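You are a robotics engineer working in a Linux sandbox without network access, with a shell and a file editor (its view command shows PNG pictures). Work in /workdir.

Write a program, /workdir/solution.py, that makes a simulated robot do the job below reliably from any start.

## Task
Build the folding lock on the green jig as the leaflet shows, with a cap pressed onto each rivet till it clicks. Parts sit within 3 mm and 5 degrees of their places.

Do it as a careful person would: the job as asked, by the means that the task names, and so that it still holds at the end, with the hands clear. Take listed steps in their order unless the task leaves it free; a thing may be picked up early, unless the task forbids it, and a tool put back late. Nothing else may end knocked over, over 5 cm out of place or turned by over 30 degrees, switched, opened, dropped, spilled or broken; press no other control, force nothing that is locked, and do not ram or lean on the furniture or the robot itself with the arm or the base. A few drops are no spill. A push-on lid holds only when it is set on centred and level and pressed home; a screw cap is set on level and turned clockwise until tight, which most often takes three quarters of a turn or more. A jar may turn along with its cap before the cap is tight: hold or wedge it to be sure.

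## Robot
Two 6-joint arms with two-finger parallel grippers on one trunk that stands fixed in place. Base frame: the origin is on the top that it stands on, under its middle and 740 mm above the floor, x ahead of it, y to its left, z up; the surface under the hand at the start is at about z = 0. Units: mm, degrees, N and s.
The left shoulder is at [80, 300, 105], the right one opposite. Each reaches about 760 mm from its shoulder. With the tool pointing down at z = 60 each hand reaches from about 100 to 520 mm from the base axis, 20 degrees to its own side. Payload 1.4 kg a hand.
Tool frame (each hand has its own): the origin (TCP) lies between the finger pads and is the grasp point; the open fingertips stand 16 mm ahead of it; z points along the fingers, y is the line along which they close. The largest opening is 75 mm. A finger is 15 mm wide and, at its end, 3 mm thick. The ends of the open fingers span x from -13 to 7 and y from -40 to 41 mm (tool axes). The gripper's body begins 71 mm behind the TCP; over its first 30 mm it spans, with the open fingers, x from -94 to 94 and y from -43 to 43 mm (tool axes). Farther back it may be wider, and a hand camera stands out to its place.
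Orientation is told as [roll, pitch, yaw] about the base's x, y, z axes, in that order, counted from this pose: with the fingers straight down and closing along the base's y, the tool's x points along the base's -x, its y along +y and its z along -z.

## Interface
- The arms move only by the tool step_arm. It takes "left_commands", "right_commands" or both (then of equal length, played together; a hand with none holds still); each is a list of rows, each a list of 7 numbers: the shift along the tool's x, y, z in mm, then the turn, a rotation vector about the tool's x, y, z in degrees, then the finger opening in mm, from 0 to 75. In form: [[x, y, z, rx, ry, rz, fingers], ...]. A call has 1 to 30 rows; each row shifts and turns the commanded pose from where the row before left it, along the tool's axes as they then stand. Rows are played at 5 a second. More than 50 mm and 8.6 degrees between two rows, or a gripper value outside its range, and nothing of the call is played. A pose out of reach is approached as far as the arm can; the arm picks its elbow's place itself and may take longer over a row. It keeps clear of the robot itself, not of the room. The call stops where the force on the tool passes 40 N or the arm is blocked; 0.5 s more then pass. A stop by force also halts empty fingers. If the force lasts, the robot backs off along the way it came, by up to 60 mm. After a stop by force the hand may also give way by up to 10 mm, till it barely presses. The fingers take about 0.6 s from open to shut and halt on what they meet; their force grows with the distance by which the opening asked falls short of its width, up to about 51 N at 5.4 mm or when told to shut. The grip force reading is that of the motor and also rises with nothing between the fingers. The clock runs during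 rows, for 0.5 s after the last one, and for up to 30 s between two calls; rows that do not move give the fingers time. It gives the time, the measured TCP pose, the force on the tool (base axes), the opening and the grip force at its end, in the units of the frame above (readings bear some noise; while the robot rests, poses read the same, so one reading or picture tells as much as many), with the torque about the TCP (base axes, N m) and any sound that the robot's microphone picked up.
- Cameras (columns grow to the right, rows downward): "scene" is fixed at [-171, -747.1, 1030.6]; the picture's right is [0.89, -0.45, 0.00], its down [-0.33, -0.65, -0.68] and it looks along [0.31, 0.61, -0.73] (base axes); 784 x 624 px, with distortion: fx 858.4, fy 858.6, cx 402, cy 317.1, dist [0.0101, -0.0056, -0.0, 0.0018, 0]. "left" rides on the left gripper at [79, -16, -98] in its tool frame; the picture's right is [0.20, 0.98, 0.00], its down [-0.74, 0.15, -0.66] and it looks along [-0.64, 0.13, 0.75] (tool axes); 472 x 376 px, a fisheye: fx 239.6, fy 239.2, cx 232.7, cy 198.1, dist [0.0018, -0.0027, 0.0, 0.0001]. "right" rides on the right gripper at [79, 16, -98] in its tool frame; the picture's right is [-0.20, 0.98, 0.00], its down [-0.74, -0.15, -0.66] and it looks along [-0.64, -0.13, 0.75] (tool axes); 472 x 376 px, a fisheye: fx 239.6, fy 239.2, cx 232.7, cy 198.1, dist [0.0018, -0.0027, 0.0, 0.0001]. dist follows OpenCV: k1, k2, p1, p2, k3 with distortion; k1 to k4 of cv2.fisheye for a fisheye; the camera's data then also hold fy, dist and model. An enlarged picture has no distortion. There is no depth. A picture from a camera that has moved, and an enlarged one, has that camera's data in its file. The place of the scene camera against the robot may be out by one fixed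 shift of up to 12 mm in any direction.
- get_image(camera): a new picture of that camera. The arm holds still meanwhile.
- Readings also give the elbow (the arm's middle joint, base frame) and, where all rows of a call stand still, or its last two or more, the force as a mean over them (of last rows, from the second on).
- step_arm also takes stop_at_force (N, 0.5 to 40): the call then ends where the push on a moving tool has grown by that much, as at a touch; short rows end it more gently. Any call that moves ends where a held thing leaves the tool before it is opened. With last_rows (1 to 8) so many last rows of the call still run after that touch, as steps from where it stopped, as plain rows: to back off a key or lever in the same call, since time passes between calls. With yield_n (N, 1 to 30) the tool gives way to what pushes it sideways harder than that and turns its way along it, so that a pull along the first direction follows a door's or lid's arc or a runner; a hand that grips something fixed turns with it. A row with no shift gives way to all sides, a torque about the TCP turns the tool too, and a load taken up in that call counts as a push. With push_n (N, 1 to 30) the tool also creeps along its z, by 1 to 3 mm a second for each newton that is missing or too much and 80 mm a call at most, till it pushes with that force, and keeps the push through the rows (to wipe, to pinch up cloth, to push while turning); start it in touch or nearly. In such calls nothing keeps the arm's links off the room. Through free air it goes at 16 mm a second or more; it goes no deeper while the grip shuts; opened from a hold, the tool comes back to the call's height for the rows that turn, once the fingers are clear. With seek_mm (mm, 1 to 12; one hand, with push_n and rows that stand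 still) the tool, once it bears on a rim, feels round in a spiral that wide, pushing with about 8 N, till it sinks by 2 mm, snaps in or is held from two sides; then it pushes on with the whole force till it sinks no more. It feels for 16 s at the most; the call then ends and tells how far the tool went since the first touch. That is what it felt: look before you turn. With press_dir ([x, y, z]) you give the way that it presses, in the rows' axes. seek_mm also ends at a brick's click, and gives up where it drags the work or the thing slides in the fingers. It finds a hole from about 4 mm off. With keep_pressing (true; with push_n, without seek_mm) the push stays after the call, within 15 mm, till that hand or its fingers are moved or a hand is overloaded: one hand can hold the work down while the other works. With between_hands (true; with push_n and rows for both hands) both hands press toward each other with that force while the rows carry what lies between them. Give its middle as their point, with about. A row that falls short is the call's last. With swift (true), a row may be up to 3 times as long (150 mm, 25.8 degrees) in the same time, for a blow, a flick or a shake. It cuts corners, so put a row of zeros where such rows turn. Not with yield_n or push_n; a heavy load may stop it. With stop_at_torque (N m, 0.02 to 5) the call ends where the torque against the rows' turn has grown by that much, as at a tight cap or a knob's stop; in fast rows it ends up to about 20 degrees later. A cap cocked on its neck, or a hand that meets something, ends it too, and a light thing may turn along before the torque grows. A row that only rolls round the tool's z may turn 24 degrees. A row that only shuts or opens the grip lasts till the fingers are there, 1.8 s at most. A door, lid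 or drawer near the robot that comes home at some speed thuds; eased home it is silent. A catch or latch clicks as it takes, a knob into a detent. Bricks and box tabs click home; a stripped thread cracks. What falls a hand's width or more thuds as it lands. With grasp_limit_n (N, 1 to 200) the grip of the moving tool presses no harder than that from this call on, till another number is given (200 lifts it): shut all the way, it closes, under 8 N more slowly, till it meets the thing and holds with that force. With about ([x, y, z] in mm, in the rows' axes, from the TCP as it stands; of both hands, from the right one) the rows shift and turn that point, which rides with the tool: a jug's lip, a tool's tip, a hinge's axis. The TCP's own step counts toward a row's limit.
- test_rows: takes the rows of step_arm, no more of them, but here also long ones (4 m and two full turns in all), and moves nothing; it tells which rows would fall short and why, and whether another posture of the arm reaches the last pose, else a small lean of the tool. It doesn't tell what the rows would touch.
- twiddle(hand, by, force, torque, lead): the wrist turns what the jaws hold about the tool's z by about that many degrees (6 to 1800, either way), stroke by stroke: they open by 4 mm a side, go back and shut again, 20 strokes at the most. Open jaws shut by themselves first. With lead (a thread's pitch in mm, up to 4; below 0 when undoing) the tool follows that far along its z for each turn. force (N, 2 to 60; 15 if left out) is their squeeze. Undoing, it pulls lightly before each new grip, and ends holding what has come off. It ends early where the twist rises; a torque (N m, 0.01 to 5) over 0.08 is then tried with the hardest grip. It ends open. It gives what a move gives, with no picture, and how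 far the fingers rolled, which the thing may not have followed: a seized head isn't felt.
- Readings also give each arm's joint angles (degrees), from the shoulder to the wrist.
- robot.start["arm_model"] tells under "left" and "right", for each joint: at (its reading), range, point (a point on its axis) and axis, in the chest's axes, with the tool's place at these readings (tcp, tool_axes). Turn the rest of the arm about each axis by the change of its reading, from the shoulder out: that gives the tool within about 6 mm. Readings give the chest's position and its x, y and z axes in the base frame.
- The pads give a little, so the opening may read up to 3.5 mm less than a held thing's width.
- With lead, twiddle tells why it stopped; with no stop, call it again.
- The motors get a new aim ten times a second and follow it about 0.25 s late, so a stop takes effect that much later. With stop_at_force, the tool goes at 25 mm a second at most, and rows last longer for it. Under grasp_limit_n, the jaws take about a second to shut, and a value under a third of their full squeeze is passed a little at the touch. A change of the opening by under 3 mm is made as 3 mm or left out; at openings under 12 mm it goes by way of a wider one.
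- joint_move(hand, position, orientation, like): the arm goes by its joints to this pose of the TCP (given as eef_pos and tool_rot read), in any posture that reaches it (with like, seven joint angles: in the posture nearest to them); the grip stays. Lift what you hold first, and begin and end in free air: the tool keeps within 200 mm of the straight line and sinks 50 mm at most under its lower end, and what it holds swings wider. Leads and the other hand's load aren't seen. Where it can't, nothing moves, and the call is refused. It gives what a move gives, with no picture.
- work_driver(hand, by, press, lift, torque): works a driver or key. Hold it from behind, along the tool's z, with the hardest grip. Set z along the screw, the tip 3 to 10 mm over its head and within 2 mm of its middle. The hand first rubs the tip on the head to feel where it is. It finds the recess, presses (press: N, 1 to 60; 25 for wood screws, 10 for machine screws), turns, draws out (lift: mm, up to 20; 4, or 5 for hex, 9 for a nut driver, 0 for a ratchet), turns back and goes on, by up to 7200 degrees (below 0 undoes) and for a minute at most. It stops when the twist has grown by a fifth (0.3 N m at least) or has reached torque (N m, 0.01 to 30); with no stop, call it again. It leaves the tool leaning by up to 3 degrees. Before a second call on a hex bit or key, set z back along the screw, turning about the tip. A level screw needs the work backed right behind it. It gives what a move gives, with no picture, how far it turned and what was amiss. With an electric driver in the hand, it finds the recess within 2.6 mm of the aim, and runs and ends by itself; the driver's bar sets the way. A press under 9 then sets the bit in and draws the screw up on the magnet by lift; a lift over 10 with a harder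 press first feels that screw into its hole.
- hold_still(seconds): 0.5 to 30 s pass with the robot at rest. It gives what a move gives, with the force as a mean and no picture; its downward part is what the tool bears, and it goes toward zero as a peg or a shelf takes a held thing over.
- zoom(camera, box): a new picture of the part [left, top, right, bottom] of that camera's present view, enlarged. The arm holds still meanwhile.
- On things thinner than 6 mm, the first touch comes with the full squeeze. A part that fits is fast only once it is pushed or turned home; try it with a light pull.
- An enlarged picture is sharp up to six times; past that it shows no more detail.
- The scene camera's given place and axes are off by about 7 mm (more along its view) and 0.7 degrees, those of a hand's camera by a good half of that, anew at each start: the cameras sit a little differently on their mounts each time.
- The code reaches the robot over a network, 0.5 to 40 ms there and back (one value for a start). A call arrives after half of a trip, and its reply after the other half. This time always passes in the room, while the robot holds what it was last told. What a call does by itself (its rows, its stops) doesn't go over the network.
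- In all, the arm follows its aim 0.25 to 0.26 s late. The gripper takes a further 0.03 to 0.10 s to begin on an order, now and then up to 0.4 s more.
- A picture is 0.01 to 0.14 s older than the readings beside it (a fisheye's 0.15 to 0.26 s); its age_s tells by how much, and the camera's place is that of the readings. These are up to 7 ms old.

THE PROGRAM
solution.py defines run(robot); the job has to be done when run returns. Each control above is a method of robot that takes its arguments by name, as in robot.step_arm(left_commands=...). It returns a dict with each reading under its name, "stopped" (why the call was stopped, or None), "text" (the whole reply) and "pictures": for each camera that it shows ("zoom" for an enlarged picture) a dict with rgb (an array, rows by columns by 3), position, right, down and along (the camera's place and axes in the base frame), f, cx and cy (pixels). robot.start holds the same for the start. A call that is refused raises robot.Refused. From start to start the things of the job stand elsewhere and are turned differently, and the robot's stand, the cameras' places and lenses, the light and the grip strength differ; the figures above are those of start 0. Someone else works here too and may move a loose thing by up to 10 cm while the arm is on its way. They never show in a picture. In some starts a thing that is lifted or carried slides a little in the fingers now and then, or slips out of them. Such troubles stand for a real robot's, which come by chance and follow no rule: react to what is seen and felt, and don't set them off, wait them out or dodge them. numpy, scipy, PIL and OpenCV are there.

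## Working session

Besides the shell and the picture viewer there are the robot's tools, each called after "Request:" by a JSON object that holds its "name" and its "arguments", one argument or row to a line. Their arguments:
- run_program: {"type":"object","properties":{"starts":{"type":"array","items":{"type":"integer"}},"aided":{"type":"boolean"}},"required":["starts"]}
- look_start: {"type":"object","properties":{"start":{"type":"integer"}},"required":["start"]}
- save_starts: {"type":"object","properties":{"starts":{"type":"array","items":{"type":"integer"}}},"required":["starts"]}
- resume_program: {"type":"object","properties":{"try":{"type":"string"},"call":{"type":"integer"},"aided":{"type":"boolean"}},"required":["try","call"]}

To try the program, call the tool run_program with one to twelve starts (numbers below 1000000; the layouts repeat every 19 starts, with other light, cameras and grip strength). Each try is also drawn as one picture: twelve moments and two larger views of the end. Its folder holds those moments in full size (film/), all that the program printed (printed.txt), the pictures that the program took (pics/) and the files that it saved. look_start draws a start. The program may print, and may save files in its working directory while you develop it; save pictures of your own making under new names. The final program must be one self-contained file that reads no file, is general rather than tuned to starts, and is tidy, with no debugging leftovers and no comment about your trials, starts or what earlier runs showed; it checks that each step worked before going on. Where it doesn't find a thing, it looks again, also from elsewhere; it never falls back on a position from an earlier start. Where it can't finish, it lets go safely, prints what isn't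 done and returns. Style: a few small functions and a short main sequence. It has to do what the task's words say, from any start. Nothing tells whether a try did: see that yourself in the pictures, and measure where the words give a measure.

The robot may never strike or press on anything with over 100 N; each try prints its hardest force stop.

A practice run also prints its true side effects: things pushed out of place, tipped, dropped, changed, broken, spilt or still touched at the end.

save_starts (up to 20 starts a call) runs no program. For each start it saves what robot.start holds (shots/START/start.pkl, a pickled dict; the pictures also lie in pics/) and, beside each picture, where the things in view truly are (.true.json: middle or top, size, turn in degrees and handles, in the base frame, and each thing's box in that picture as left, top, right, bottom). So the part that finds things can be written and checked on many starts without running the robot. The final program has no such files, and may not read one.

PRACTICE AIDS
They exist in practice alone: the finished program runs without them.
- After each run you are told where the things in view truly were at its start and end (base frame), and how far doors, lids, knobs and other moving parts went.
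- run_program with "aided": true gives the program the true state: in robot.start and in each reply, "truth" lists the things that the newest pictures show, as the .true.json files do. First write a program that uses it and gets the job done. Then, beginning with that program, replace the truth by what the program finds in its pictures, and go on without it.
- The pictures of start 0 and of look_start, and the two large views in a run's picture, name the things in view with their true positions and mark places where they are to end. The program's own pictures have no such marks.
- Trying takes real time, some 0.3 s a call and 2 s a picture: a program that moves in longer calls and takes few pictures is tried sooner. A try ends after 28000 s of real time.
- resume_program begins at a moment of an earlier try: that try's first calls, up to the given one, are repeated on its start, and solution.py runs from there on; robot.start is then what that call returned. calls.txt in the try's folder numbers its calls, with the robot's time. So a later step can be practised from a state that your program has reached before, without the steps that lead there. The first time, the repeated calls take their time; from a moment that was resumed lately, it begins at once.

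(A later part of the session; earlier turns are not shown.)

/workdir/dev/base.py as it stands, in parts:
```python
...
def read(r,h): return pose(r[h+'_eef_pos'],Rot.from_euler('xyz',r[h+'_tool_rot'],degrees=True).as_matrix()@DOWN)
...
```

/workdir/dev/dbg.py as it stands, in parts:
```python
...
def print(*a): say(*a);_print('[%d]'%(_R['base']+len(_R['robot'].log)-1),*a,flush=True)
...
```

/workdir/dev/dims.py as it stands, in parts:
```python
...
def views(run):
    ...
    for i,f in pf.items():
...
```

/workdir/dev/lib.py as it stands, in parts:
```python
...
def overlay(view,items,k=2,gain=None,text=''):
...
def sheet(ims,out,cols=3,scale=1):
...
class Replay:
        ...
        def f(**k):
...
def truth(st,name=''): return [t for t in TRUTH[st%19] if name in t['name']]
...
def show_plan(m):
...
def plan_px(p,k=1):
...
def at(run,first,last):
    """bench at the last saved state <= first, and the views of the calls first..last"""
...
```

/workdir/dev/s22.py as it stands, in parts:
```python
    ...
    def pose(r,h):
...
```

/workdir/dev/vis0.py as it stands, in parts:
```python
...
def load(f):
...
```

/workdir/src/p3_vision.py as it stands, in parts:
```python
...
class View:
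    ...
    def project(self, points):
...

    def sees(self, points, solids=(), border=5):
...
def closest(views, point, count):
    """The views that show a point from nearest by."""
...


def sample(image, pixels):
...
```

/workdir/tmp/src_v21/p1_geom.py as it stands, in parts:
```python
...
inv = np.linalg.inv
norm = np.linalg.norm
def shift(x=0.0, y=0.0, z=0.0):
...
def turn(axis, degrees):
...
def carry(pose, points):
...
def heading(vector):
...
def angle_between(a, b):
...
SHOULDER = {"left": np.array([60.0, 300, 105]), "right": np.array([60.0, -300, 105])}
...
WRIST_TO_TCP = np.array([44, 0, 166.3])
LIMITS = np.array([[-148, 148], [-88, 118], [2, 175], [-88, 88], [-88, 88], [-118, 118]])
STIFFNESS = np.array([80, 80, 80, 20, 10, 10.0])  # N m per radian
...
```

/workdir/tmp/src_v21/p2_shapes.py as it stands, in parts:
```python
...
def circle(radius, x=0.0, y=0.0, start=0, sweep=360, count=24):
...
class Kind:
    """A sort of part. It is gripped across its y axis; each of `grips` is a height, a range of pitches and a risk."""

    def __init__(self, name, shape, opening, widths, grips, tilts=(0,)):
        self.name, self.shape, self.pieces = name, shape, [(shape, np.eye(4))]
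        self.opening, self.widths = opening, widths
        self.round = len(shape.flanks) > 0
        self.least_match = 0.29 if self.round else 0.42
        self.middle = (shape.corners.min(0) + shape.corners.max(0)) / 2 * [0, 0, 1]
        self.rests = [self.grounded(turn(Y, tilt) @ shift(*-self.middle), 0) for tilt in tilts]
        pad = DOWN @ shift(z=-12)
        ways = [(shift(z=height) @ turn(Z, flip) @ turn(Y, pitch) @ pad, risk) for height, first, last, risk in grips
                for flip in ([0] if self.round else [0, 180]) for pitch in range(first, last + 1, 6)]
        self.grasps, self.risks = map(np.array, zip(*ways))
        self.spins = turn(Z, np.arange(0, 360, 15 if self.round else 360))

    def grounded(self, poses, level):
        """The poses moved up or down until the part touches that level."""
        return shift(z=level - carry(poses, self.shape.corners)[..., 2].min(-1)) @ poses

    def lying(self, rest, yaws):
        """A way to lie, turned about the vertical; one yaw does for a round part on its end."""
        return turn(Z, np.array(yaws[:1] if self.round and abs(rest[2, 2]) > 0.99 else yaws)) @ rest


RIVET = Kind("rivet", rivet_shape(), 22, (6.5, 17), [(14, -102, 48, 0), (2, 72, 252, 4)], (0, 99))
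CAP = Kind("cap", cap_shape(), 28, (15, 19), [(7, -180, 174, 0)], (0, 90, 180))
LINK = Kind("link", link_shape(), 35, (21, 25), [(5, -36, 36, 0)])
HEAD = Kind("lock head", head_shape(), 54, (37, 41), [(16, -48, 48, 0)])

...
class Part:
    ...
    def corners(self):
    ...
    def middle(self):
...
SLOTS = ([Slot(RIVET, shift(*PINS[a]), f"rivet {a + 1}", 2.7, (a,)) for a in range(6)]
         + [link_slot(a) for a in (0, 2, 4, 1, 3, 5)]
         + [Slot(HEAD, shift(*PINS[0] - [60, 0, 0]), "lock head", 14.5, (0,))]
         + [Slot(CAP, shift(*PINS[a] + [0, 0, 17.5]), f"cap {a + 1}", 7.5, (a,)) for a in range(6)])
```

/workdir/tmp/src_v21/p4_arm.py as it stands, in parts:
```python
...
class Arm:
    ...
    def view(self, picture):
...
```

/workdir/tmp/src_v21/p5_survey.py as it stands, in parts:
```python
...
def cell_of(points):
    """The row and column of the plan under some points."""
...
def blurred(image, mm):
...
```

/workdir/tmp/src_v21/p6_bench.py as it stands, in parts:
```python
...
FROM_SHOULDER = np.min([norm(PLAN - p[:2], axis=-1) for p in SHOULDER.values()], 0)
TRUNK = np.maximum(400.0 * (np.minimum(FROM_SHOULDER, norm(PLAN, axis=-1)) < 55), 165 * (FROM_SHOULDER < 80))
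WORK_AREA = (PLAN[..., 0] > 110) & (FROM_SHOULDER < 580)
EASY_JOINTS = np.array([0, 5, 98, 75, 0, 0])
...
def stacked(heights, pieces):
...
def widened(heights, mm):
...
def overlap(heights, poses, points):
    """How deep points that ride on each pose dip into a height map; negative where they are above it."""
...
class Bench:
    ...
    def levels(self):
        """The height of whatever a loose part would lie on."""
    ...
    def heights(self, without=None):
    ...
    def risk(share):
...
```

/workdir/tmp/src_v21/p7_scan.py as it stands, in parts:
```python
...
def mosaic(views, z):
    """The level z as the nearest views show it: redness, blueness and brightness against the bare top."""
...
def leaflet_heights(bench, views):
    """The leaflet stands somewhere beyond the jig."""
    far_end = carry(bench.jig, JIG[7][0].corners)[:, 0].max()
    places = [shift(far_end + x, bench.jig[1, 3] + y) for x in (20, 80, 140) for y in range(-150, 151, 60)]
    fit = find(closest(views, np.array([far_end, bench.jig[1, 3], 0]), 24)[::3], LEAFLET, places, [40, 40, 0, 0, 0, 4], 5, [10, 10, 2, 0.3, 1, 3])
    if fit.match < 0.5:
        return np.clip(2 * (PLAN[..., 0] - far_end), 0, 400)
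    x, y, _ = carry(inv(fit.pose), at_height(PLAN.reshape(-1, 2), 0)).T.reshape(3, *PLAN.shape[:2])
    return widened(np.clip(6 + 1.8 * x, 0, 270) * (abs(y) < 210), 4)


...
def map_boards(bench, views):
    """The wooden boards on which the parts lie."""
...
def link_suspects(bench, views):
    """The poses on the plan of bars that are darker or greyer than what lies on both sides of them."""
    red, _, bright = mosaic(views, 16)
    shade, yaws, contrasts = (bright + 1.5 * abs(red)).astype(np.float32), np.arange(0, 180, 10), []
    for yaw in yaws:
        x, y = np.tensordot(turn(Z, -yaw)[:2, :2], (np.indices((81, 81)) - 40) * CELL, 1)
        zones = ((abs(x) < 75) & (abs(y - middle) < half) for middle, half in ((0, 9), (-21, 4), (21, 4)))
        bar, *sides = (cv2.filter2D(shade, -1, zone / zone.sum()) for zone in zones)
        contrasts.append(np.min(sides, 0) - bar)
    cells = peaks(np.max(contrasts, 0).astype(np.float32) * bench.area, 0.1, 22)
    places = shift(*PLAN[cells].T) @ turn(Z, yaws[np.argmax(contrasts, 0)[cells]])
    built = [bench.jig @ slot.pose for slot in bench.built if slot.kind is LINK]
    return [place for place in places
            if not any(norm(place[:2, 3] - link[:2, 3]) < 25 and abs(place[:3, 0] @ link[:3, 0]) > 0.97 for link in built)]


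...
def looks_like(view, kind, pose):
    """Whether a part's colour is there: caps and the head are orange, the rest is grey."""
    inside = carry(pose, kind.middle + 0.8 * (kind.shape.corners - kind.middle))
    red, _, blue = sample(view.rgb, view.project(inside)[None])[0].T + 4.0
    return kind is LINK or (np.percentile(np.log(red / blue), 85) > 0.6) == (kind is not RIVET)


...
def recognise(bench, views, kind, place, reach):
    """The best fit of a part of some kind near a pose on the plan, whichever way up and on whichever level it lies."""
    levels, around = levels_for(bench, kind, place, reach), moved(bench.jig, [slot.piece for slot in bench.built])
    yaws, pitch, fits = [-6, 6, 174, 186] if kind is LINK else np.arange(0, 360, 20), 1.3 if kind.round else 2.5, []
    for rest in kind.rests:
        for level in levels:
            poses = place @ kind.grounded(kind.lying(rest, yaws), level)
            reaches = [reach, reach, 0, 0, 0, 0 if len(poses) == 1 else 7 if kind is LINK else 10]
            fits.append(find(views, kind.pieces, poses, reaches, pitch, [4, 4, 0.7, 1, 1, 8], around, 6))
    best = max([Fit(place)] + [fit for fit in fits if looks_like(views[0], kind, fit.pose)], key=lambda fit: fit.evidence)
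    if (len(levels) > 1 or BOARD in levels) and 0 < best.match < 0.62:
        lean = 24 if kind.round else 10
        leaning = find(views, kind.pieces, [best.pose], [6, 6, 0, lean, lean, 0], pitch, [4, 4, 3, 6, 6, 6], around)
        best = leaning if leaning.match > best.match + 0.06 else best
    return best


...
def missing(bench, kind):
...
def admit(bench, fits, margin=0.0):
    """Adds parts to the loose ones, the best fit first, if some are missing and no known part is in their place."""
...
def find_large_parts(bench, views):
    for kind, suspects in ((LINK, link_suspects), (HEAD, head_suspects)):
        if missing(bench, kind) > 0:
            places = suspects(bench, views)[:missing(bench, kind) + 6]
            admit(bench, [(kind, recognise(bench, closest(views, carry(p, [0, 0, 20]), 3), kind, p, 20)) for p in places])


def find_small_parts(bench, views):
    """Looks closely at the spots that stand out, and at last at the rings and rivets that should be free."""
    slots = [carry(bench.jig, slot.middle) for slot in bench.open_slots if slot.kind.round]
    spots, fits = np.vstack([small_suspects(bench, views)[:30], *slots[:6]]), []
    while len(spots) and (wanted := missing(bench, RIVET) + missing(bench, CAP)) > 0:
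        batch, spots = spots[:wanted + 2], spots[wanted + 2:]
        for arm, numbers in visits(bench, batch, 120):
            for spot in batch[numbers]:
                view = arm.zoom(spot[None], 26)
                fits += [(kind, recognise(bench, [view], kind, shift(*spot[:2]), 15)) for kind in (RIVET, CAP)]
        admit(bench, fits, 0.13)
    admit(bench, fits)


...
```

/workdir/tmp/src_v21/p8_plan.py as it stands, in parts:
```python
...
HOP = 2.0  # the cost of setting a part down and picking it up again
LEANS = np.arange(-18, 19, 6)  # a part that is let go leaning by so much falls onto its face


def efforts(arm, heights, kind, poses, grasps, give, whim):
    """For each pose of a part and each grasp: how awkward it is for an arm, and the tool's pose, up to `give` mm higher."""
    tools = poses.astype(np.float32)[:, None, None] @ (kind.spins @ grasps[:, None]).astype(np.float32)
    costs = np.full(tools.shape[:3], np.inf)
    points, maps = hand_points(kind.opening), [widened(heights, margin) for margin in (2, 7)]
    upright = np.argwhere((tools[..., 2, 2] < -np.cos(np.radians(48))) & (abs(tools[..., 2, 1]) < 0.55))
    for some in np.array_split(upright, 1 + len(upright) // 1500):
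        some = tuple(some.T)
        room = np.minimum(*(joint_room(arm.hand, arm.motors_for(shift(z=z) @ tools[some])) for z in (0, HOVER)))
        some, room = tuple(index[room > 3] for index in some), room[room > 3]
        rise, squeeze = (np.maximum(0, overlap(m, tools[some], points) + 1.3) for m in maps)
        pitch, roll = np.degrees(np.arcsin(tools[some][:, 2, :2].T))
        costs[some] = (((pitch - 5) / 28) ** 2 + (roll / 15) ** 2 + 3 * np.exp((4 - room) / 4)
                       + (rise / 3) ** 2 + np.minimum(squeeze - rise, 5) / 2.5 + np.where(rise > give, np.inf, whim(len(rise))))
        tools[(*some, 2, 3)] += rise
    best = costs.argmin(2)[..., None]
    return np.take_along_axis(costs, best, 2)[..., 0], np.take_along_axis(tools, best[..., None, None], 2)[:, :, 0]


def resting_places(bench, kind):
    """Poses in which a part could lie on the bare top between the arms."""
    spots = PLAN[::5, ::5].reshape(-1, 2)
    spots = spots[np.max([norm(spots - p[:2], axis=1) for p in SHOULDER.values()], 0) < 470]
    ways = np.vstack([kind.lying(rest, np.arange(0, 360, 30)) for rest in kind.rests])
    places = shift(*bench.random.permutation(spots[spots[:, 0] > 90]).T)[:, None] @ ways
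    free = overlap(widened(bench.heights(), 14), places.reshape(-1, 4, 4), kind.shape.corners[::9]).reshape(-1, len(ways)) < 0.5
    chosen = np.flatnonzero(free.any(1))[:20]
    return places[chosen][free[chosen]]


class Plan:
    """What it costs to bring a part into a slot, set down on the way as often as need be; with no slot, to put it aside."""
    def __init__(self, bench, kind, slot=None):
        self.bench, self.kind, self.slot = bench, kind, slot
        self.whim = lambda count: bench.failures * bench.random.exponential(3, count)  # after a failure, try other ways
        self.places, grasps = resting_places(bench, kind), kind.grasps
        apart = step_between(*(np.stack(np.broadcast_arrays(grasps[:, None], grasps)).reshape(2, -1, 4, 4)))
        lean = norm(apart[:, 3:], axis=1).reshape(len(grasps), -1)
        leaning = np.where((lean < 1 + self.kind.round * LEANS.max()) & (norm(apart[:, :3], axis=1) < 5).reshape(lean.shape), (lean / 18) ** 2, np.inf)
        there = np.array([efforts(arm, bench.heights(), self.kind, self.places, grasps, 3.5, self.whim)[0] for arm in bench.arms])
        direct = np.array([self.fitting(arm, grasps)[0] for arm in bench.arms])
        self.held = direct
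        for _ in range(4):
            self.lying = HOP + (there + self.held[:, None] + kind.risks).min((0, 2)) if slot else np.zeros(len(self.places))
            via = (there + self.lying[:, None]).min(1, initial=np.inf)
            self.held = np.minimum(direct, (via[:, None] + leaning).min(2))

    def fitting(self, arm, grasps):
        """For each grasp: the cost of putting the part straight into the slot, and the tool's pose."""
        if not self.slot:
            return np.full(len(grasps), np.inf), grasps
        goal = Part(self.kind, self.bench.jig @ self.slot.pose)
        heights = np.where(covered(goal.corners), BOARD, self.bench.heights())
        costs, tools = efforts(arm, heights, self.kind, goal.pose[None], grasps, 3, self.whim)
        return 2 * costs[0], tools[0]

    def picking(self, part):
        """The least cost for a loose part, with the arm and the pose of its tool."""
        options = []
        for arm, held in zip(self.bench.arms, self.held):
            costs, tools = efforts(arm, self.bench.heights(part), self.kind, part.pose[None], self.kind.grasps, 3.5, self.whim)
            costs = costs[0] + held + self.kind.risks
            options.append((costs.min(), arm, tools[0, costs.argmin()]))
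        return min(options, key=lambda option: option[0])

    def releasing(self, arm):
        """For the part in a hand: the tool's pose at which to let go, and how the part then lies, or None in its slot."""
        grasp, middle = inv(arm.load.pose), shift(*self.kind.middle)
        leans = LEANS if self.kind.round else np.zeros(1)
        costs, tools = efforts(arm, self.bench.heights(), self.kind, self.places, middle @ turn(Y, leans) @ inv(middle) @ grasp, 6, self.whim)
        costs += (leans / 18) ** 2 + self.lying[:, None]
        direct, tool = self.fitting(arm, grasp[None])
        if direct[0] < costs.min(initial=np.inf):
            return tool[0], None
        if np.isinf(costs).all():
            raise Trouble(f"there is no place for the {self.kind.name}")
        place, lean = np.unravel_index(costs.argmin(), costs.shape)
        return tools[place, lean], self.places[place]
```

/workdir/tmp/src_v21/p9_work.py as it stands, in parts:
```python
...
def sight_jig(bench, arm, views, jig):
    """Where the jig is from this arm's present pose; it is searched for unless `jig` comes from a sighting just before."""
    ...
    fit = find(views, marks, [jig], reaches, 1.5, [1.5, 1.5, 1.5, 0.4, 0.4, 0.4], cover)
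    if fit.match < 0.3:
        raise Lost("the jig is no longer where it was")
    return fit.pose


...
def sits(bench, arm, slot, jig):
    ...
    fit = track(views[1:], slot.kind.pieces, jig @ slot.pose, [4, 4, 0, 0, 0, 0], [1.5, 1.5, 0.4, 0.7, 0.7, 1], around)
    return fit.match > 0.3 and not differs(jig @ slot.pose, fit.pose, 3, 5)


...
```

```bash
cd /workdir; export OMP_NUM_THREADS=1 OPENBLAS_NUM_THREADS=1; python3 - <<'EOF'
def sub(p,*pairs):
    s=open(p).read()
    for a,b in zip(pairs[::2],pairs[1::2]):
        assert s.count(a)==1,(p,a,s.count(a))
        s=s.replace(a,b)
    open(p,'w').write(s)
open('dev/sub.py','w').write('''def sub(p,*pairs):
    s=open('/workdir/'+p).read()
    for a,b in zip(pairs[::2],pairs[1::2]):
        assert s.count(a)==1,(p,a,s.count(a))
        s=s.replace(a,b)
    open('/workdir/'+p,'w').write(s)
''')
sub('src/p1_geom.py','[[-148, 148],','[[-103, 103],')
sub('src/p2_shapes.py',
'each of `grips` is a height, a range of pitches and a risk."""','each of `grips` is an x, a z, a range of pitches and a risk."""',
'0.29 if self.round else 0.42','0.22 if self.round else 0.38',
'(shift(z=height) @ turn(Z, flip) @ turn(Y, pitch) @ pad, risk) for height, first, last, risk in grips','(shift(x, 0, z) @ turn(Z, flip) @ turn(Y, pitch) @ pad, risk) for x, z, first, last, risk in grips',
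'[(14, -102, 48, 0), (2, 72, 252, 4)]','[(0, 14, -102, 48, 0), (0, 2, 72, 252, 4)]',
'[(7, -180, 174, 0)]','[(0, 7, -180, 174, 0)]',
'[(5, -36, 36, 0)]','[(0, 5, -36, 36, 0), (-45, 5, -24, 24, 5), (45, 5, -24, 24, 5)]',
'[(16, -48, 48, 0)]','[(0, 16, -48, 48, 0)]')
sub('src/p6_bench.py','WORK_AREA =','NEAR_TRUNK = 400.0 * ((FROM_SHOULDER < 100) | (PLAN[..., 0] < 50))\nWORK_AREA =')
sub('src/p7_scan.py',
'contrasts.append(np.min(sides, 0) - bar)','contrasts.append(np.quantile(sides, 0.25, 0) - bar)',
'what lies on both sides of them','what lies beside them',
'''    red, _, blue = sample(view.rgb, view.project(inside)[None])[0].T + 4.0
    return kind is LINK or (np.percentile(np.log(red / blue), 85) > 0.6) == (kind is not RIVET)
''','''    logs = np.log(sample(view.rgb, view.project(inside)[None])[0] + 4.0)
    if kind is RIVET:
        return np.median(np.ptp(logs, axis=1)) < 0.25
    return kind is LINK or np.percentile(logs[:, 0] - logs[:, 2], 85) > 0.6
''',
'if fit.match < 0.5:','if fit.match < 0.42:',
'for fit in fits if looks_like(views[0], kind, fit.pose)]','for fit in fits if fit.match and looks_like(views[0], kind, fit.pose)]',
'admit(bench, fits, 0.13)','admit(bench, fits, 0.1)')
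sub('src/p8_plan.py',
'def efforts(arm, heights, kind, poses, grasps, give, whim):\n    """For each pose of a part and each grasp: how awkward it is for an arm, and the tool\'s pose, up to `give` mm higher."""',
'def efforts(arm, heights, kind, poses, grasps, whim, slack=0.0):\n    """For each pose of a part and each grasp: how awkward it is for an arm, and the tool\'s pose, a little higher if need be."""',
'[widened(heights, margin) for margin in (2, 7)]','[widened(heights, 2), widened(heights, 7) + NEAR_TRUNK]',
'np.radians(48)','np.radians(46 + 2.5 * slack)',
'some, room = tuple(index[room > 3] for index in some), room[room > 3]','some, room = tuple(index[room > 3.5 - slack] for index in some), room[room > 3.5 - slack]',
'np.where(rise > give,','np.where(rise > 3.5 + slack,',
'''    """Poses in which a part could lie on the bare top between the arms."""
    spots = PLAN[::5, ::5].reshape(-1, 2)
    spots = spots[np.max([norm(spots - p[:2], axis=1) for p in SHOULDER.values()], 0) < 470]
    ways = np.vstack([kind.lying(rest, np.arange(0, 360, 30)) for rest in kind.rests])
    places = shift(*bench.random.permutation(spots[spots[:, 0] > 90]).T)[:, None] @ ways
    free = overlap(widened(bench.heights(), 14), places.reshape(-1, 4, 4), kind.shape.corners[::9]).reshape(-1, len(ways)) < 0.5
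    chosen = np.flatnonzero(free.any(1))[:20]
    return places[chosen][free[chosen]]
''','''    """Poses in which a part could lie on the bare top, most of them between the arms."""
    spots = bench.random.permutation(PLAN[::5, ::5][(bench.area & (FROM_SHOULDER > 150) & (FROM_SHOULDER < 400))[::5, ::5]])
    ways = np.vstack([kind.lying(rest, np.arange(0, 360, 30)) for rest in kind.rests])
    places = shift(*spots.T)[:, None] @ ways
    free = overlap(widened(bench.heights(), 14), places.reshape(-1, 4, 4), kind.shape.corners[::9]).reshape(-1, len(ways)) < 0.5
    shared = np.max([norm(spots - p[:2], axis=1) for p in SHOULDER.values()], 0) < 470
    chosen = np.r_[np.flatnonzero(free.any(1) & shared)[:18], np.flatnonzero(free.any(1) & ~shared)[:6]]
    return places[chosen][free[chosen]]
''',
'self.places, grasps, 3.5, self.whim)[0]','self.places, grasps, self.whim)[0]',
'self.fitting(arm, grasps)[0] for','self.fitting(arm, grasps, 0)[0] for',
'def fitting(self, arm, grasps):','def fitting(self, arm, grasps, slack):',
'grasps, 3, self.whim)','grasps, self.whim, slack)',
'self.kind.grasps, 3.5, self.whim)','self.kind.grasps, self.whim)',
'@ grasp, 6, self.whim)','@ grasp, self.whim, 2.5)',
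'self.fitting(arm, grasp[None])','self.fitting(arm, grasp[None], 2.5)')
sub('src/p9_work.py','if fit.match < 0.3:','if fit.match < 0.25:','return fit.match > 0.3 and','return fit.match > 0.22 and')
EOF
cat > dev/p5.py <<'EOF'
exec(open('dev/lib.py').read())
def ypr(t): return np.array([heading(-t[:3,0]),np.degrees(np.arcsin(t[2,0])),np.degrees(np.arcsin(t[2,1]))]).round()
def simulate(b,slot,noise=None):
    t0=time.time();plan=Plan(b,slot.kind,slot);parts=[p for p in b.loose if p.kind is slot.kind];s=f'{slot.name} [{len(plan.places)} {time.time()-t0:.1f}s]'
    for _ in range(10):
        if arm:=b.holder:
            try: tool,place=plan.releasing(arm)
            except Trouble as e: arm.load=None;return s+' TROUBLE'
            kind=arm.load.kind;arm.load=None
            if place is None: b.built.append(slot);return s+f' B{ypr(tool)[:2]}'
            s+=f' down{place[:2,3].round()}{ypr(tool)[:2]}';b.loose.append(Part(kind,place));parts=b.loose[-1:]
        else:
            cost,arm,tool,part=min(((*plan.picking(p),p) for p in parts),key=lambda o:o[0],default=[np.inf]*4)
            if np.isinf(cost): return s+' NONE'
            b.loose.remove(part);h=inv(tool)@part.pose
            if noise: m=shift(*part.kind.middle);h=h@m@shift(*noise.normal(0,1,3))@inv(m);h=shift(*carry(h,part.kind.middle))@turn(Y,noise.normal(0,2 if part.kind.round else .7))@shift(*-carry(h,part.kind.middle))@h
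            arm.load=Part(part.kind,h);s+=f' | {arm.hand[0]} {cost:.1f} {part.middle[:2].round()}{ypr(tool)[:2]}'
    b.holder and setattr(b.holder,'load',None)
    return s+' LOOP'
if __name__=='__main__':
    np.set_printoptions(formatter={'float':lambda v:'%d'%v})
    for a in sys.argv[1:]:
        run,call=a.split(':');b,_=at(run,int(call),0);print(a)
        for slot in b.open_slots: print('  ',simulate(b,slot,np.random.default_rng(1)),flush=True)
EOF
python3 dev/p5.py 021_start64:407 021_start65:976 2>&1 | cut -c1-260
```

```text
021_start64:407
   link 2 [202 0.8s] | l 2.8 [446 279][89 0] down[180 20][0 1] | r 0.5 [180 20][0 0] B[74 0]
   link 4 [170 0.5s] | l 3.3 [494 278][89 6] down[220 10][0 7] | r 0.4 [220 10][0 0] B[74 0]
   link 6 [223 0.7s] NONE
   lock head [253 0.5s] | r 0.8 [466 -355][93 -4] B[3 -5]
   cap 1 [336 2.2s] | r 0.5 [239 -355][31 1] B[3 3]
   cap 2 [336 2.1s] | r 0.2 [364 -349][92 6] B[153 9]
   cap 3 [328 2.0s] | r 0.1 [411 -405][89 6] B[138 9]
   cap 4 [324 2.2s] | r 1.9 [484 -257][91 -1] B[153 3]
   cap 5 [317 2.2s] | r 15.6 [467 -493][-29 -31] down[280 100][106 -22] | r 13.5 [280 100][-45 36] down[277 95][49 -43] | l 6.6 [280 100][-120 -36] down[300 10][60 41] | r 0.2 [300 10][150 6] B[138 5]
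   cap 6 [310 2.0s] NONE
021_start65:976
   cap 5 [324 2.1s] | r 6.7 [405 -394][-97 -34] down[140 -30][-60 39] | r 0.6 [140 -30][45 12] B[149 11]
   cap 6 [309 2.0s] | r 15.8 [466 -134][-75 6] down[140 -450][45 9] | r 13.6 [140 -450][45 36] down[160 -16][101 -43] | l 6.8 [160 -10][-90 -42] down[160 -140][30 29] | r 0.1 [160 -140][-45 6] B[-61 5]
```

```bash
cd /workdir; export OMP_NUM_THREADS=1 OPENBLAS_NUM_THREADS=1; grep "admit\|scan" runs/021_start64/dbg.txt | sed 's/  */ /g'; python3 - <<'EOF'
exec(open('dev/lib.py').read())
for t in truth(64): print(t['name'],t['centre'],t['yaw'],t['tilt'])
EOF
```

```text
[113] admit link [253.65 281.01 17.97] tilt 1 0.58
[113] admit link [349.83 280.22 19.16] tilt 1 0.58
[113] admit link [493.85 278.4 20.7 ] tilt 0 0.53
[113] admit link [397.48 279.98 19.8 ] tilt 1 0.51
[113] admit link [376.37 -39.45 14.31] tilt 24 0.49
[113] admit link [446.24 279.1 18.98] tilt 1 0.49
[113] admit lock head [ 465.58 -354.57 24.26] tilt 2 0.62
[133] admit cap [ 363.73 -349.34 14.56] tilt 0 0.95
[133] admit cap [ 410.93 -404.8 14.4 ] tilt 1 0.94
[133] admit cap [ 483.72 -256.79 5.79] tilt 1 0.92
[133] admit cap [ 238.77 -355.29 14.72] tilt 1 0.85
[133] admit rivet [ 415.32 -327.5 21.73] tilt 0 0.83
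[133] admit cap [ 466.81 -492.69 6.77] tilt 179 0.76
[133] admit rivet [ 321.78 -314.85 22.12] tilt 0 0.75
[133] admit rivet [ 314.15 -393.08 22.21] tilt 0 0.75
[133] admit rivet [ 380.23 -432.29 21.98] tilt 0 0.75
[133] admit cap [ 317.46 -273.31 5.88] tilt 1 0.72
[133] admit rivet [ 290.58 -460.02 22.24] tilt 0 0.71
[140] admit rivet [ 527.8 -362.28 7.02] tilt 99 0.49
[140] scan missing [0, 0, 0, 0] real 252
green link jig [311.0, -111.0, 19.0] -177.0 0
steel rivet [391.0, -427.0, 22.0] -179.0 0
steel rivet [300.0, -456.0, 22.0] -115.0 0
steel rivet [324.0, -388.0, 22.0] 120.0 0
steel rivet [536.0, -355.0, 7.0] -51.0 99
steel rivet [425.0, -322.0, 22.0] 70.0 0
steel rivet [331.0, -310.0, 22.0] -146.0 0
black link [255.0, 285.0, 21.0] -90.0 0
black link [303.0, 285.0, 21.0] -90.0 0
black link [351.0, 285.0, 21.0] -90.0 0
black link [399.0, 285.0, 21.0] -90.0 0
black link [447.0, 285.0, 21.0] -90.0 0
black link [495.0, 285.0, 21.0] -90.0 0
orange lock head [476.0, -363.0, 24.0] -86.0 0
orange rivet cap [492.0, -250.0, 6.0] 10.0 0
orange rivet cap [326.0, -268.0, 6.0] 137.0 0
```

View /workdir/runs/021_start64/film/11_606s.png

```text
The path /workdir/runs/021_start64/film/11_606s.png does not exist. Please provide a valid path.
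```

```bash
cd /workdir; cp runs/021_start64/film/00* tmp/o.png; ls runs/021_start64/film
```

```text
00_0s.png
01_26s.png
02_64s.png
03_88s.png
04_116s.png
05_156s.png
06_217s.png
07_290s.png
08_364s.png
09_451s.png
10_584s.png
11_651s.png
```

View /workdir/tmp/o.png

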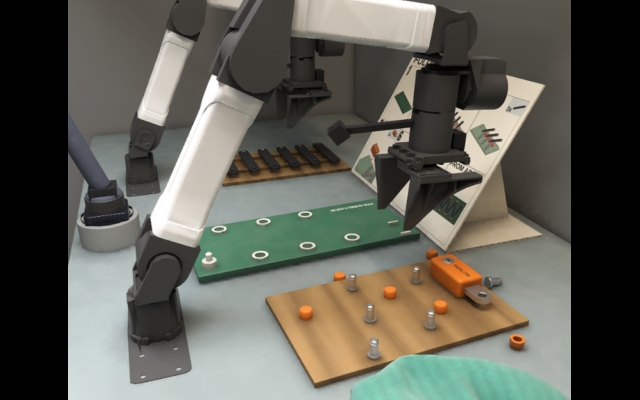

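```bash
cd /workdir; export OMP_NUM_THREADS=1 OPENBLAS_NUM_THREADS=1; cat > dev/t6.py <<'EOF'
exec(open('dev/lib.py').read())
import re
from multiprocessing import Pool
def scans(run):
    log=pickle.load(open(f'runs/{run}/log.pkl','rb'));states=pickle.load(open(f'runs/{run}/states.pkl','rb'))[0]
    ends=[int(m) for m in re.findall(r'^\[(\d+)\] scan missing',open(f'runs/{run}/dbg.txt').read(),re.M)]
    for e in ends:
        first=max([c for c in states if c<e-5]);z=[i for i in range(first+1,e+1) if log[i][0]=='zoom']
        yield run,first,(z[0]-1 if z else e)
def one(a):
    run,first,last=a;b,views=at(run,first,last);views=[v for v in views if v.i>first];b.loose=[];t0=time.time()
    T={}
    for v in views:
        for t in v.truth or []:
            if 'black' in t['name'] or 'head' in t['name']: T[tuple(t['centre'])]=t
    global admit;seen=[];old=admit
    def admit(bench,fits,margin=0): seen.extend(fits);old(bench,fits,margin)
    map_boards(b,views);find_large_parts(b,views);admit=old
    def err(k,f):
        c=carry(inv(b.W),carry(f.pose,[16.4*(k is HEAD),0,0]));return min([norm((c-t['centre'])[:2]) for t in T.values() if ('head' in t['name'])==(k is HEAD)],default=99)
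    tr=[f.match for k,f in seen if err(k,f)<16];fa=sorted([f.match for k,f in seen if err(k,f)>=16])[::-1]
    bad=[p.middle.round() for p in b.loose if err(p.kind,p)>=16]
    return f'{run} {first} v{len(views)} {time.time()-t0:.0f}s missing {missing(b,LINK)},{missing(b,HEAD)} true {np.sort(tr)} false {np.array(fa[:3])} {bad or ""}'
if __name__=='__main__':
    jobs=[j for r in sys.argv[1:] for j in list(scans(r))[:4]]
    with Pool(2) as p:
        for s in p.imap(one,jobs): print(s,flush=True)
EOF
python3 dev/t6.py 021_start{58,60,61,62,63,64,65} 019_start{38,39,49,54}
```

```text
Traceback (most recent call last):
  File "/workdir/dev/t6.py", line 25, in <module>
    jobs=[j for r in sys.argv[1:] for j in list(scans(r))[:4]]
                                           ~~~~^^^^^^^^^^
  File "/workdir/dev/t6.py", line 6, in scans
    ends=[int(m) for m in re.findall(r'^\[(\d+)\] scan missing',open(f'runs/{run}/dbg.txt').read(),re.M)]
                                                                ~~~~^^^^^^^^^^^^^^^^^^^^^^^
FileNotFoundError: [Errno 2] No such file or directory: 'runs/019_start38/dbg.txt'
```

```bash
cd /workdir; export OMP_NUM_THREADS=1 OPENBLAS_NUM_THREADS=1; ls runs/*/dbg.txt; python3 dev/t6.py 021_start{58,60,61,62,63,64,65}
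```

```text
runs/020_start38/dbg.txt
runs/021_start58/dbg.txt
runs/021_start59/dbg.txt
runs/021_start60/dbg.txt
runs/021_start61/dbg.txt
runs/021_start62/dbg.txt
runs/021_start63/dbg.txt
runs/021_start64/dbg.txt
runs/021_start65/dbg.txt
021_start58 70 v21 13s missing 0,0 true [0.55 0.55 0.59 0.6  0.63 0.64 0.68] false [0.32 0.3  0.27] 
021_start58 805 v22 2s missing 0,0 true [] false [] 
021_start60 70 v24 15s missing 0,0 true [0.55 0.55 0.56 0.59 0.62 0.64 0.68] false [0.26 0.26 0.25] 
021_start60 194 v23 14s missing 0,0 true [0.49 0.52 0.56 0.57 0.6  0.61 0.62] false [0.34 0.19 0.  ] 
021_start60 404 v23 14s missing 0,0 true [0.5  0.61 0.62 0.64 0.65 0.67 0.71] false [0.32 0.28 0.2 ] 
021_start60 616 v25 15s missing 0,0 true [0.54 0.55 0.57 0.61 0.62 0.64 0.64] false [0.22 0.2  0.17] 
021_start61 70 v18 14s missing 0,0 true [0.56 0.57 0.58 0.59 0.64 0.65 0.7 ] false [0.3  0.23 0.23] 
021_start61 314 v22 16s missing 1,0 true [0.56 0.63 0.65 0.67 0.68 0.69] false [0.37 0.32 0.29] 
021_start61 401 v21 17s missing 1,0 true [0.54 0.57 0.59 0.6  0.66 0.71] false [0.31 0.3  0.22] 
021_start61 582 v21 19s missing 1,0 true [0.6  0.68 0.7 ] false [0.36 0.32 0.22] 
021_start62 70 v21 15s missing 0,0 true [0.56 0.58 0.62 0.64 0.66 0.69 0.72] false [0.33 0.24 0.2 ] 
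021_start62 183 v22 14s missing 0,0 true [0.54 0.55 0.55 0.58 0.6  0.62 0.73] false [0.28 0.2  0.16] 
021_start62 483 v19 17s missing 0,0 true [0.53 0.58 0.6  0.6  0.62 0.63 0.69] false [0.23 0.22 0.16] 
021_start62 618 v22 17s missing 0,0 true [0.57 0.57 0.59 0.6  0.62 0.63 0.71] false [0.27 0.26 0.17] 
021_start63 70 v19 12s missing 0,0 true [0.6  0.61 0.62 0.66 0.68 0.69 0.74] false [0.32 0.24 0.23] 
021_start63 179 v24 13s missing 0,0 true [0.53 0.54 0.57 0.58 0.59 0.61 0.64] false [0.25 0.19 0.16] 
021_start63 298 v21 17s missing 0,0 true [0.54 0.54 0.59 0.61 0.66 0.68 0.69] false [0.28 0.25 0.24] 
021_start63 523 v20 15s missing 0,0 true [0.53 0.54 0.55 0.57 0.6  0.62 0.68] false [0.4  0.29 0.17] 
021_start64 70 v20 14s missing 0,0 true [0.48 0.49 0.51 0.53 0.58 0.58 0.62] false [0.27 0.23 0.17] 
021_start65 70 v22 12s missing 0,0 true [0.53 0.54 0.55 0.58 0.59 0.63 0.64] false [0.25 0.22 0.19] 
021_start65 172 v23 15s missing 0,0 true [0.53 0.58 0.6  0.61 0.62 0.63 0.65] false [0.25 0.21 0.17] 
021_start65 420 v20 16s missing 0,0 true [0.5  0.56 0.56 0.58 0.61 0.61 0.71] false [0.26 0.23 0.19] 
```

```bash
cd /workdir; export OMP_NUM_THREADS=1 OPENBLAS_NUM_THREADS=1; sed -i 's/0.22 if self.round else 0.38/0.22 if self.round else 0.42/' src/p2_shapes.py; cat > dev/t7.py <<'EOF'
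__name__='x';exec(open('dev/t6.py').read())
ims=[]
for run,first,last in list(scans('021_start61'))[1:4]:
    b,views=at(run,first,last);views=[v for v in views if v.i>first];b.loose=[];map_boards(b,views)
    m=np.dstack(mosaic(views,16));im=cv2.resize(show_plan(m),None,fx=2,fy=2)
    for n,p in enumerate(link_suspects(b,views)[:12]):
        f=recognise(b,closest(views,carry(p,[0,0,20]),3),LINK,p,20)
        if p[1,3]>150: print(n,p[:2,3],heading(p[:3,0]),'%.2f'%f.match,f.pose[:3,3])
        cv2.line(im,*[tuple(map(int,plan_px(carry(p,[x,0,0]),2))) for x in(-70,70)],(0,255,255),1)
    ims.append(im[100:560,60:520]);print()
sheet(ims,'tmp/o.png',3)
EOF
python3 dev/t7.py
```

```text
0 [214. 340.] 90.0 0.67 [212.15 333.42  16.09]
1 [454. 332.] 90.0 0.56 [452.61 330.83  17.38]
2 [406. 332.] 90.0 0.65 [404.6  331.17  16.56]
3 [262. 336.] 90.0 0.69 [259.87 333.5   15.55]
5 [332. 294.] 90.0 0.63 [323.68 290.7   15.3 ]
6 [352. 364.] 70.0 0.37 [357.83 350.5   13.73]
8 [538. 230.] 0.0 0.29 [543.02 206.98  -0.66]
11 [308. 212.] 0.0 0.32 [302.82 195.45  40.74]

0 [454. 332.] 90.0 0.54 [452.95 330.41  17.59]
1 [214. 334.] 90.0 0.66 [212.3  334.27  16.25]
2 [260. 334.] 90.0 0.60 [260.03 333.6   16.48]
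4 [408. 332.] 90.0 0.57 [404.94 331.21  17.04]
5 [316. 212.] 0.0 0.31 [328.9  203.63  32.06]
6 [254. 220.] 170.0 0.30 [267.23 232.65  30.28]
11 [366. 340.] 90.0 0.59 [364.45 333.96  16.25]

0 [454. 332.] 90.0 0.60 [451.41 330.77  17.2 ]
1 [366. 338.] 90.0 0.70 [365.49 334.16  16.92]
2 [274. 220.] 0.0 0.32 [290.5  212.39  30.29]
3 [318. 220.] 0.0 0.19 [323.65 212.48  15.98]
4 [538. 230.] 0.0 0.15 [549.17 214.83   0.36]
8 [258. 436.] 0.0 0.36 [256.94 415.02   0.38]
```

View /workdir/tmp/o.png

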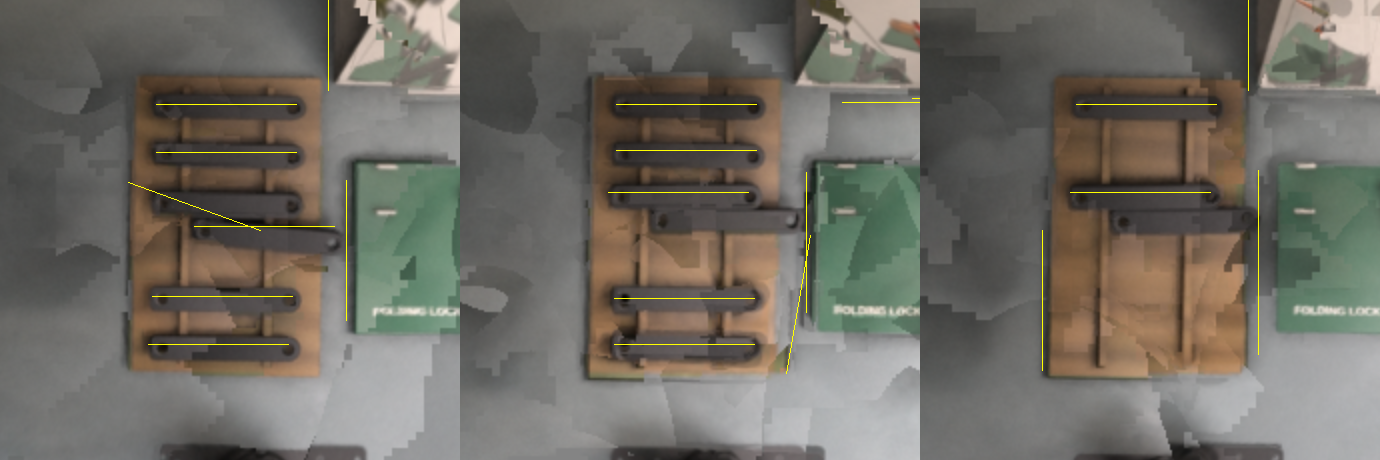

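```bash
cd /workdir; export OMP_NUM_THREADS=1 OPENBLAS_NUM_THREADS=1; python3 - <<'EOF'
exec(open('dev/sub.py').read())
sub('src/p7_scan.py','''    """The poses on the plan of bars that are darker or greyer than what lies beside them."""
    red, _, bright = mosaic(views, 16)
    shade, yaws, contrasts = (bright + 1.5 * abs(red)).astype(np.float32), np.arange(0, 180, 10), []
''','''    """The poses on the plan of bars that are darker or greyer than what lies beside them; known parts are painted out."""
    red, _, bright = mosaic(views, 16)
    shade, bare = bright + 1.5 * abs(red), widened(stacked(0, [part.piece for part in bench.loose]), 2) == 0
    shade = np.where(bare, shade, blurred(shade * bare, 30) / blurred(bare, 30)).astype(np.float32)
    yaws, contrasts = np.arange(0, 180, 10), []
''',
'''    for kind, suspects in ((LINK, link_suspects), (HEAD, head_suspects)):
        if missing(bench, kind) > 0:
            places = suspects(bench, views)[:missing(bench, kind) + 6]
''','''    for kind, suspects, spare in ((HEAD, head_suspects, 3), (LINK, link_suspects, 2), (LINK, link_suspects, 10)):
        if missing(bench, kind) > 0:
            places = suspects(bench, views)[:missing(bench, kind) + spare]
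''',
'for fit in fits if fit.match and looks_like','for fit in fits if fit.length and looks_like')
EOF
python3 dev/t6.py 021_start{61,64}
```

```text
021_start61 70 v18 10s missing 0,0 true [0.56 0.57 0.58 0.59 0.64 0.65 0.7 ] false [0.3  0.22] 
021_start61 314 v22 23s missing 0,0 true [0.56 0.63 0.65 0.65 0.67 0.68 0.69] false [0.37 0.31 0.3 ] 
021_start61 401 v21 28s missing 1,0 true [0.54 0.57 0.59 0.6  0.66 0.71] false [0.36 0.35 0.31] 
021_start61 582 v21 28s missing 0,0 true [0.6  0.67 0.68 0.7 ] false [0.36 0.32 0.32] 
021_start64 70 v20 10s missing 0,0 true [0.48 0.49 0.51 0.53 0.58 0.58 0.62] false [0.27 0.15] 
```

```bash
cd /workdir; export OMP_NUM_THREADS=1 OPENBLAS_NUM_THREADS=1; cat > dev/p6.py <<'EOF'
__name__='x';exec(open('dev/p5.py').read())
b,views=at('021_start64',113,140)
b,_=at('021_start64',407,0)
caps=[p for p in b.loose if p.kind is CAP]
plan=Plan(b,CAP,SLOTS[-1])
print([plan.fitting(a,CAP.grasps,0)[0].min() for a in b.arms])
for p in caps: print(p.middle,plan.picking(p)[0])
print([(p[:3,3],heading(p[:3,0])) for _,p in b.boards])
h=b.heights();im=cv2.applyColorMap(np.clip(h*8,0,255).astype(np.uint8),cv2.COLORMAP_TURBO)[::-1,::-1]
v=[v for v in views if v.zoomed and v.sees(np.array([[317,-273,6.]])).all()]
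sheet([cv2.resize(im,None,fx=1.4,fy=1.4)]+[overlay(x,[(TRAY,p,()) for _,p in b.boards],1) for x in v[:1]],'tmp/o.png',2)
EOF
python3 dev/p6.py
```

```text
[np.float64(0.07216627132989258), np.float64(0.27352958904051305)]
[ 363.73 -349.34   14.56] 0.08386959513999774
[ 410.93 -404.8    14.4 ] 0.09536078361194517
[ 483.72 -256.79    5.79] 1.9285847028505285
[ 238.77 -355.29   14.72] 0.1052116589631595
[ 466.81 -492.69    6.77] 14.947540697928707
[ 317.46 -273.31    5.88] inf
[(array([ 355.18, -376.27,    1.  ]), np.float64(-176.72766300598738)), (array([373.79, 279.69,   1.  ]), np.float64(179.36169842828434))]
```

View /workdir/tmp/o.png

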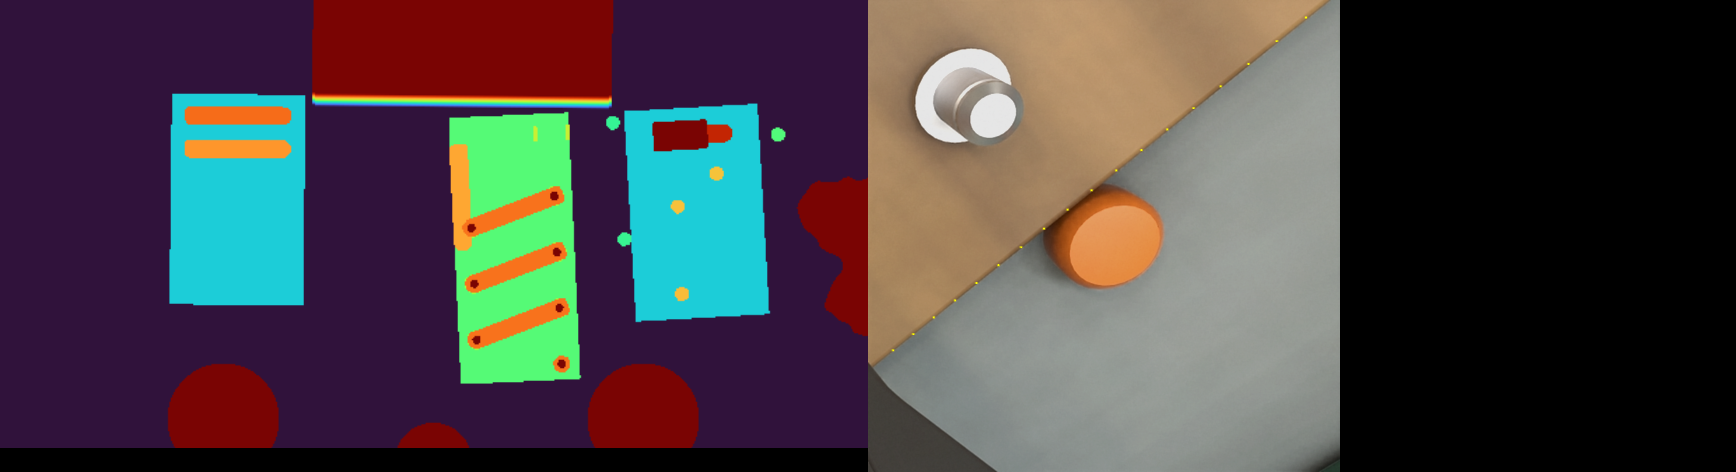

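```bash
cd /workdir; export OMP_NUM_THREADS=1 OPENBLAS_NUM_THREADS=1; python3 - <<'EOF'
exec(open('dev/sub.py').read())
sub('src/p8_plan.py','''        options = []
        for arm, held in zip(self.bench.arms, self.held):
            costs, tools = efforts(arm, self.bench.heights(part), self.kind, part.pose[None], self.kind.grasps, self.whim)
            costs = costs[0] + held + self.kind.risks
            options.append((costs.min(), arm, tools[0, costs.argmin()]))
''','''        options = []
        for arm, held in zip(self.bench.arms, self.held):
            costs, tools = efforts(arm, self.bench.heights(part), self.kind, shift(*ASIDE.T) @ part.pose, self.kind.grasps, self.whim)
            costs += held + self.kind.risks + norm(ASIDE, axis=1, keepdims=True)
            options.append((costs.min(), arm, tools[np.unravel_index(costs.argmin(), costs.shape)]))
''','''falls onto its face
''','''falls onto its face
ASIDE = np.vstack([[0, 0], circle(2.5, count=8)[1:]])  # in a tight spot the fingers may miss a part's middle by so much
''')
EOF
cat > dev/p7.py <<'EOF'
__name__='x';exec(open('dev/p5.py').read())
from multiprocessing import Pool
def one(a):
    run,kind=a;kind=_K[kind];b,_=at(run,150,0);b.built=[];b.loose=[p for p in b.loose if not p.kind.round];rng=np.random.default_rng(0)
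    slot=[s for s in SLOTS if s.kind is kind][2];plan=Plan(b,kind,slot);lev=b.levels();H=b.heights();out=[]
    tray=min(b.boards,key=lambda x:norm(x[1][:2,3]-[p for p in b.loose if p.kind is HEAD][0].pose[:2,3]))[1]
    while len(out)<150:
        x,y=rng.uniform([-190,-140],[190,140]);rest=kind.rests[rng.integers(len(kind.rests))]
        pose=shift(*carry(tray,[x,y,0])[:2])@turn(Z,rng.uniform(0,360))@rest;l=lev[cell_of(carry(pose,kind.middle))];pose=shift(z=l)@pose
        if overlap(H,pose[None],kind.shape.corners*[.9,.9,1])[0]>1.2 or (l>0 and rng.random()<.7): continue
        p=Part(kind,pose);b.loose.append(p);c=plan.picking(p)[0];b.loose.remove(p);out.append((run,kind.name,x,y,*p.middle,angle_between(pose[:3,2],np.array([0,0,1])),heading((inv(tray)@pose)[:3,2]),c))
    return out
with Pool(2) as P: R=sum(P.map(one,[(f'021_start{s}',k) for s in(58,61,63,64,65) for k in('rivet','cap')]),[])
for k in('rivet','cap'):
    for tilt in(0,90,99,180):
        r=[x for x in R if x[1]==k and abs(x[7]-tilt)<2]
        if r: print(k,tilt,len(r),'inf',sum(np.isinf(x[-1]) for x in r),np.percentile([min(x[-1],99) for x in r],[50,90]))
np.set_printoptions(formatter={'float':lambda v:'%.0f'%v})
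for x in [x for x in R if np.isinf(x[-1])][::3][:40]: print(x[0][-2:],x[1],np.array(x[2:-1]))
EOF
time python3 dev/p7.py
```

```text
Traceback (most recent call last):
  File "/workdir/dev/p7.py", line 13, in <module>
    with Pool(2) as P: R=sum(P.map(one,[(f'021_start{s}',k) for s in(58,61,63,64,65) for k in('rivet','cap')]),[])
                             ~~~~~^^^^^^^^^^^^^^^^^^^^^^^^^^^^^^^^^^^^^^^^^^^^^^^^^^^^^^^^^^^^^^^^^^^^^^^^^^^^
_pickle.PicklingError: Can't pickle <function one at 0x7f04f7f75580>: import of module 'x' failed

real	0m0.532s
user	0m0.483s
sys	0m0.050s
```

```bash
cd /workdir; export OMP_NUM_THREADS=1 OPENBLAS_NUM_THREADS=1; sed -i "1s/.*/__name__='x';exec(open('dev\/p5.py').read());__name__='__main__'/" dev/p7.py; time python3 dev/p7.py
```

```text
multiprocessing.pool.RemoteTraceback: 
"""
Traceback (most recent call last):
  File "/workdir/dev/p7.py", line 6, in one
    tray=min(b.boards,key=lambda x:norm(x[1][:2,3]-[p for p in b.loose if p.kind is HEAD][0].pose[:2,3]))[1]
         ~~~^^^^^^^^^^^^^^^^^^^^^^^^^^^^^^^^^^^^^^^^^^^^^^^^^^^^^^^^^^^^^^^^^^^^^^^^^^^^^^^^^^^^^^^^^^^^^
ValueError: min() iterable argument is empty
"""

The above exception was the direct cause of the following exception:

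Traceback (most recent call last):
  File "/workdir/dev/p7.py", line 13, in <module>
    with Pool(2) as P: R=sum(P.map(one,[(f'021_start{s}',k) for s in(58,61,63,64,65) for k in('rivet','cap')]),[])
                             ~~~~~^^^^^^^^^^^^^^^^^^^^^^^^^^^^^^^^^^^^^^^^^^^^^^^^^^^^^^^^^^^^^^^^^^^^^^^^^^^^
ValueError: min() iterable argument is empty

real	0m53.259s
user	1m21.049s
sys	0m0.623s
```

```bash
cd /workdir; export OMP_NUM_THREADS=1 OPENBLAS_NUM_THREADS=1; sed -i "s/b,_=at(run,150,0)/b,_=at(run,sorted(pickle.load(open(f'runs\/{run}\/states.pkl','rb'))[0])[1],0)/" dev/p7.py; time python3 dev/p7.py
```

```text
rivet 0 370 inf 8 [1.25 4.38]
rivet 99 380 inf 33 [13.87 24.09]
cap 0 242 inf 16 [2.5  6.75]
cap 90 262 inf 20 [ 9.43 16.11]
cap 180 246 inf 17 [15.45 19.29]
58 rivet [-99 105 444 -372 7 99 -158]
58 rivet [183 20 164 -280 7 99 -176]
58 cap [183 20 164 -280 9 90 -176]
58 cap [-181 -94 531 -175 6 0 0]
58 cap [165 -17 183 -243 6 180 100]
58 cap [-178 -90 527 -179 6 0 0]
61 rivet [-99 105 418 -417 7 99 -158]
61 rivet [-160 43 481 -356 7 99 -80]
61 rivet [176 84 144 -391 7 99 114]
61 rivet [145 14 176 -321 21 0 0]
61 rivet [177 -44 145 -262 7 99 118]
61 cap [174 -37 148 -270 9 90 20]
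61 cap [-181 -94 504 -219 6 180 139]
61 cap [-181 -35 503 -278 6 0 0]
61 cap [-178 -90 501 -224 6 0 0]
61 cap [177 -44 145 -262 6 180 118]
61 cap [176 64 145 -370 6 180 -2]
63 rivet [168 85 202 -247 7 99 -133]
63 cap [-181 -94 559 -84 6 180 141]
63 cap [-178 -1 552 -177 6 180 -58]
64 rivet [158 -104 192 -281 7 99 -158]
64 cap [174 -37 179 -350 9 90 16]
64 cap [181 -110 168 -277 9 90 -21]
64 cap [-34 110 395 -485 9 90 9]
65 rivet [-99 105 459 -366 7 99 -158]
65 rivet [162 70 199 -327 7 99 -90]
65 rivet [-181 -94 544 -167 12 0 0]
65 rivet [165 52 196 -309 7 99 -47]
65 rivet [-158 -98 521 -164 12 0 0]
65 cap [-79 -28 441 -233 18 90 -154]
65 cap [179 47 182 -304 6 180 23]
65 cap [-158 -98 521 -164 6 0 0]
real	1m26.628s
user	2m22.369s
sys	0m0.853s
```

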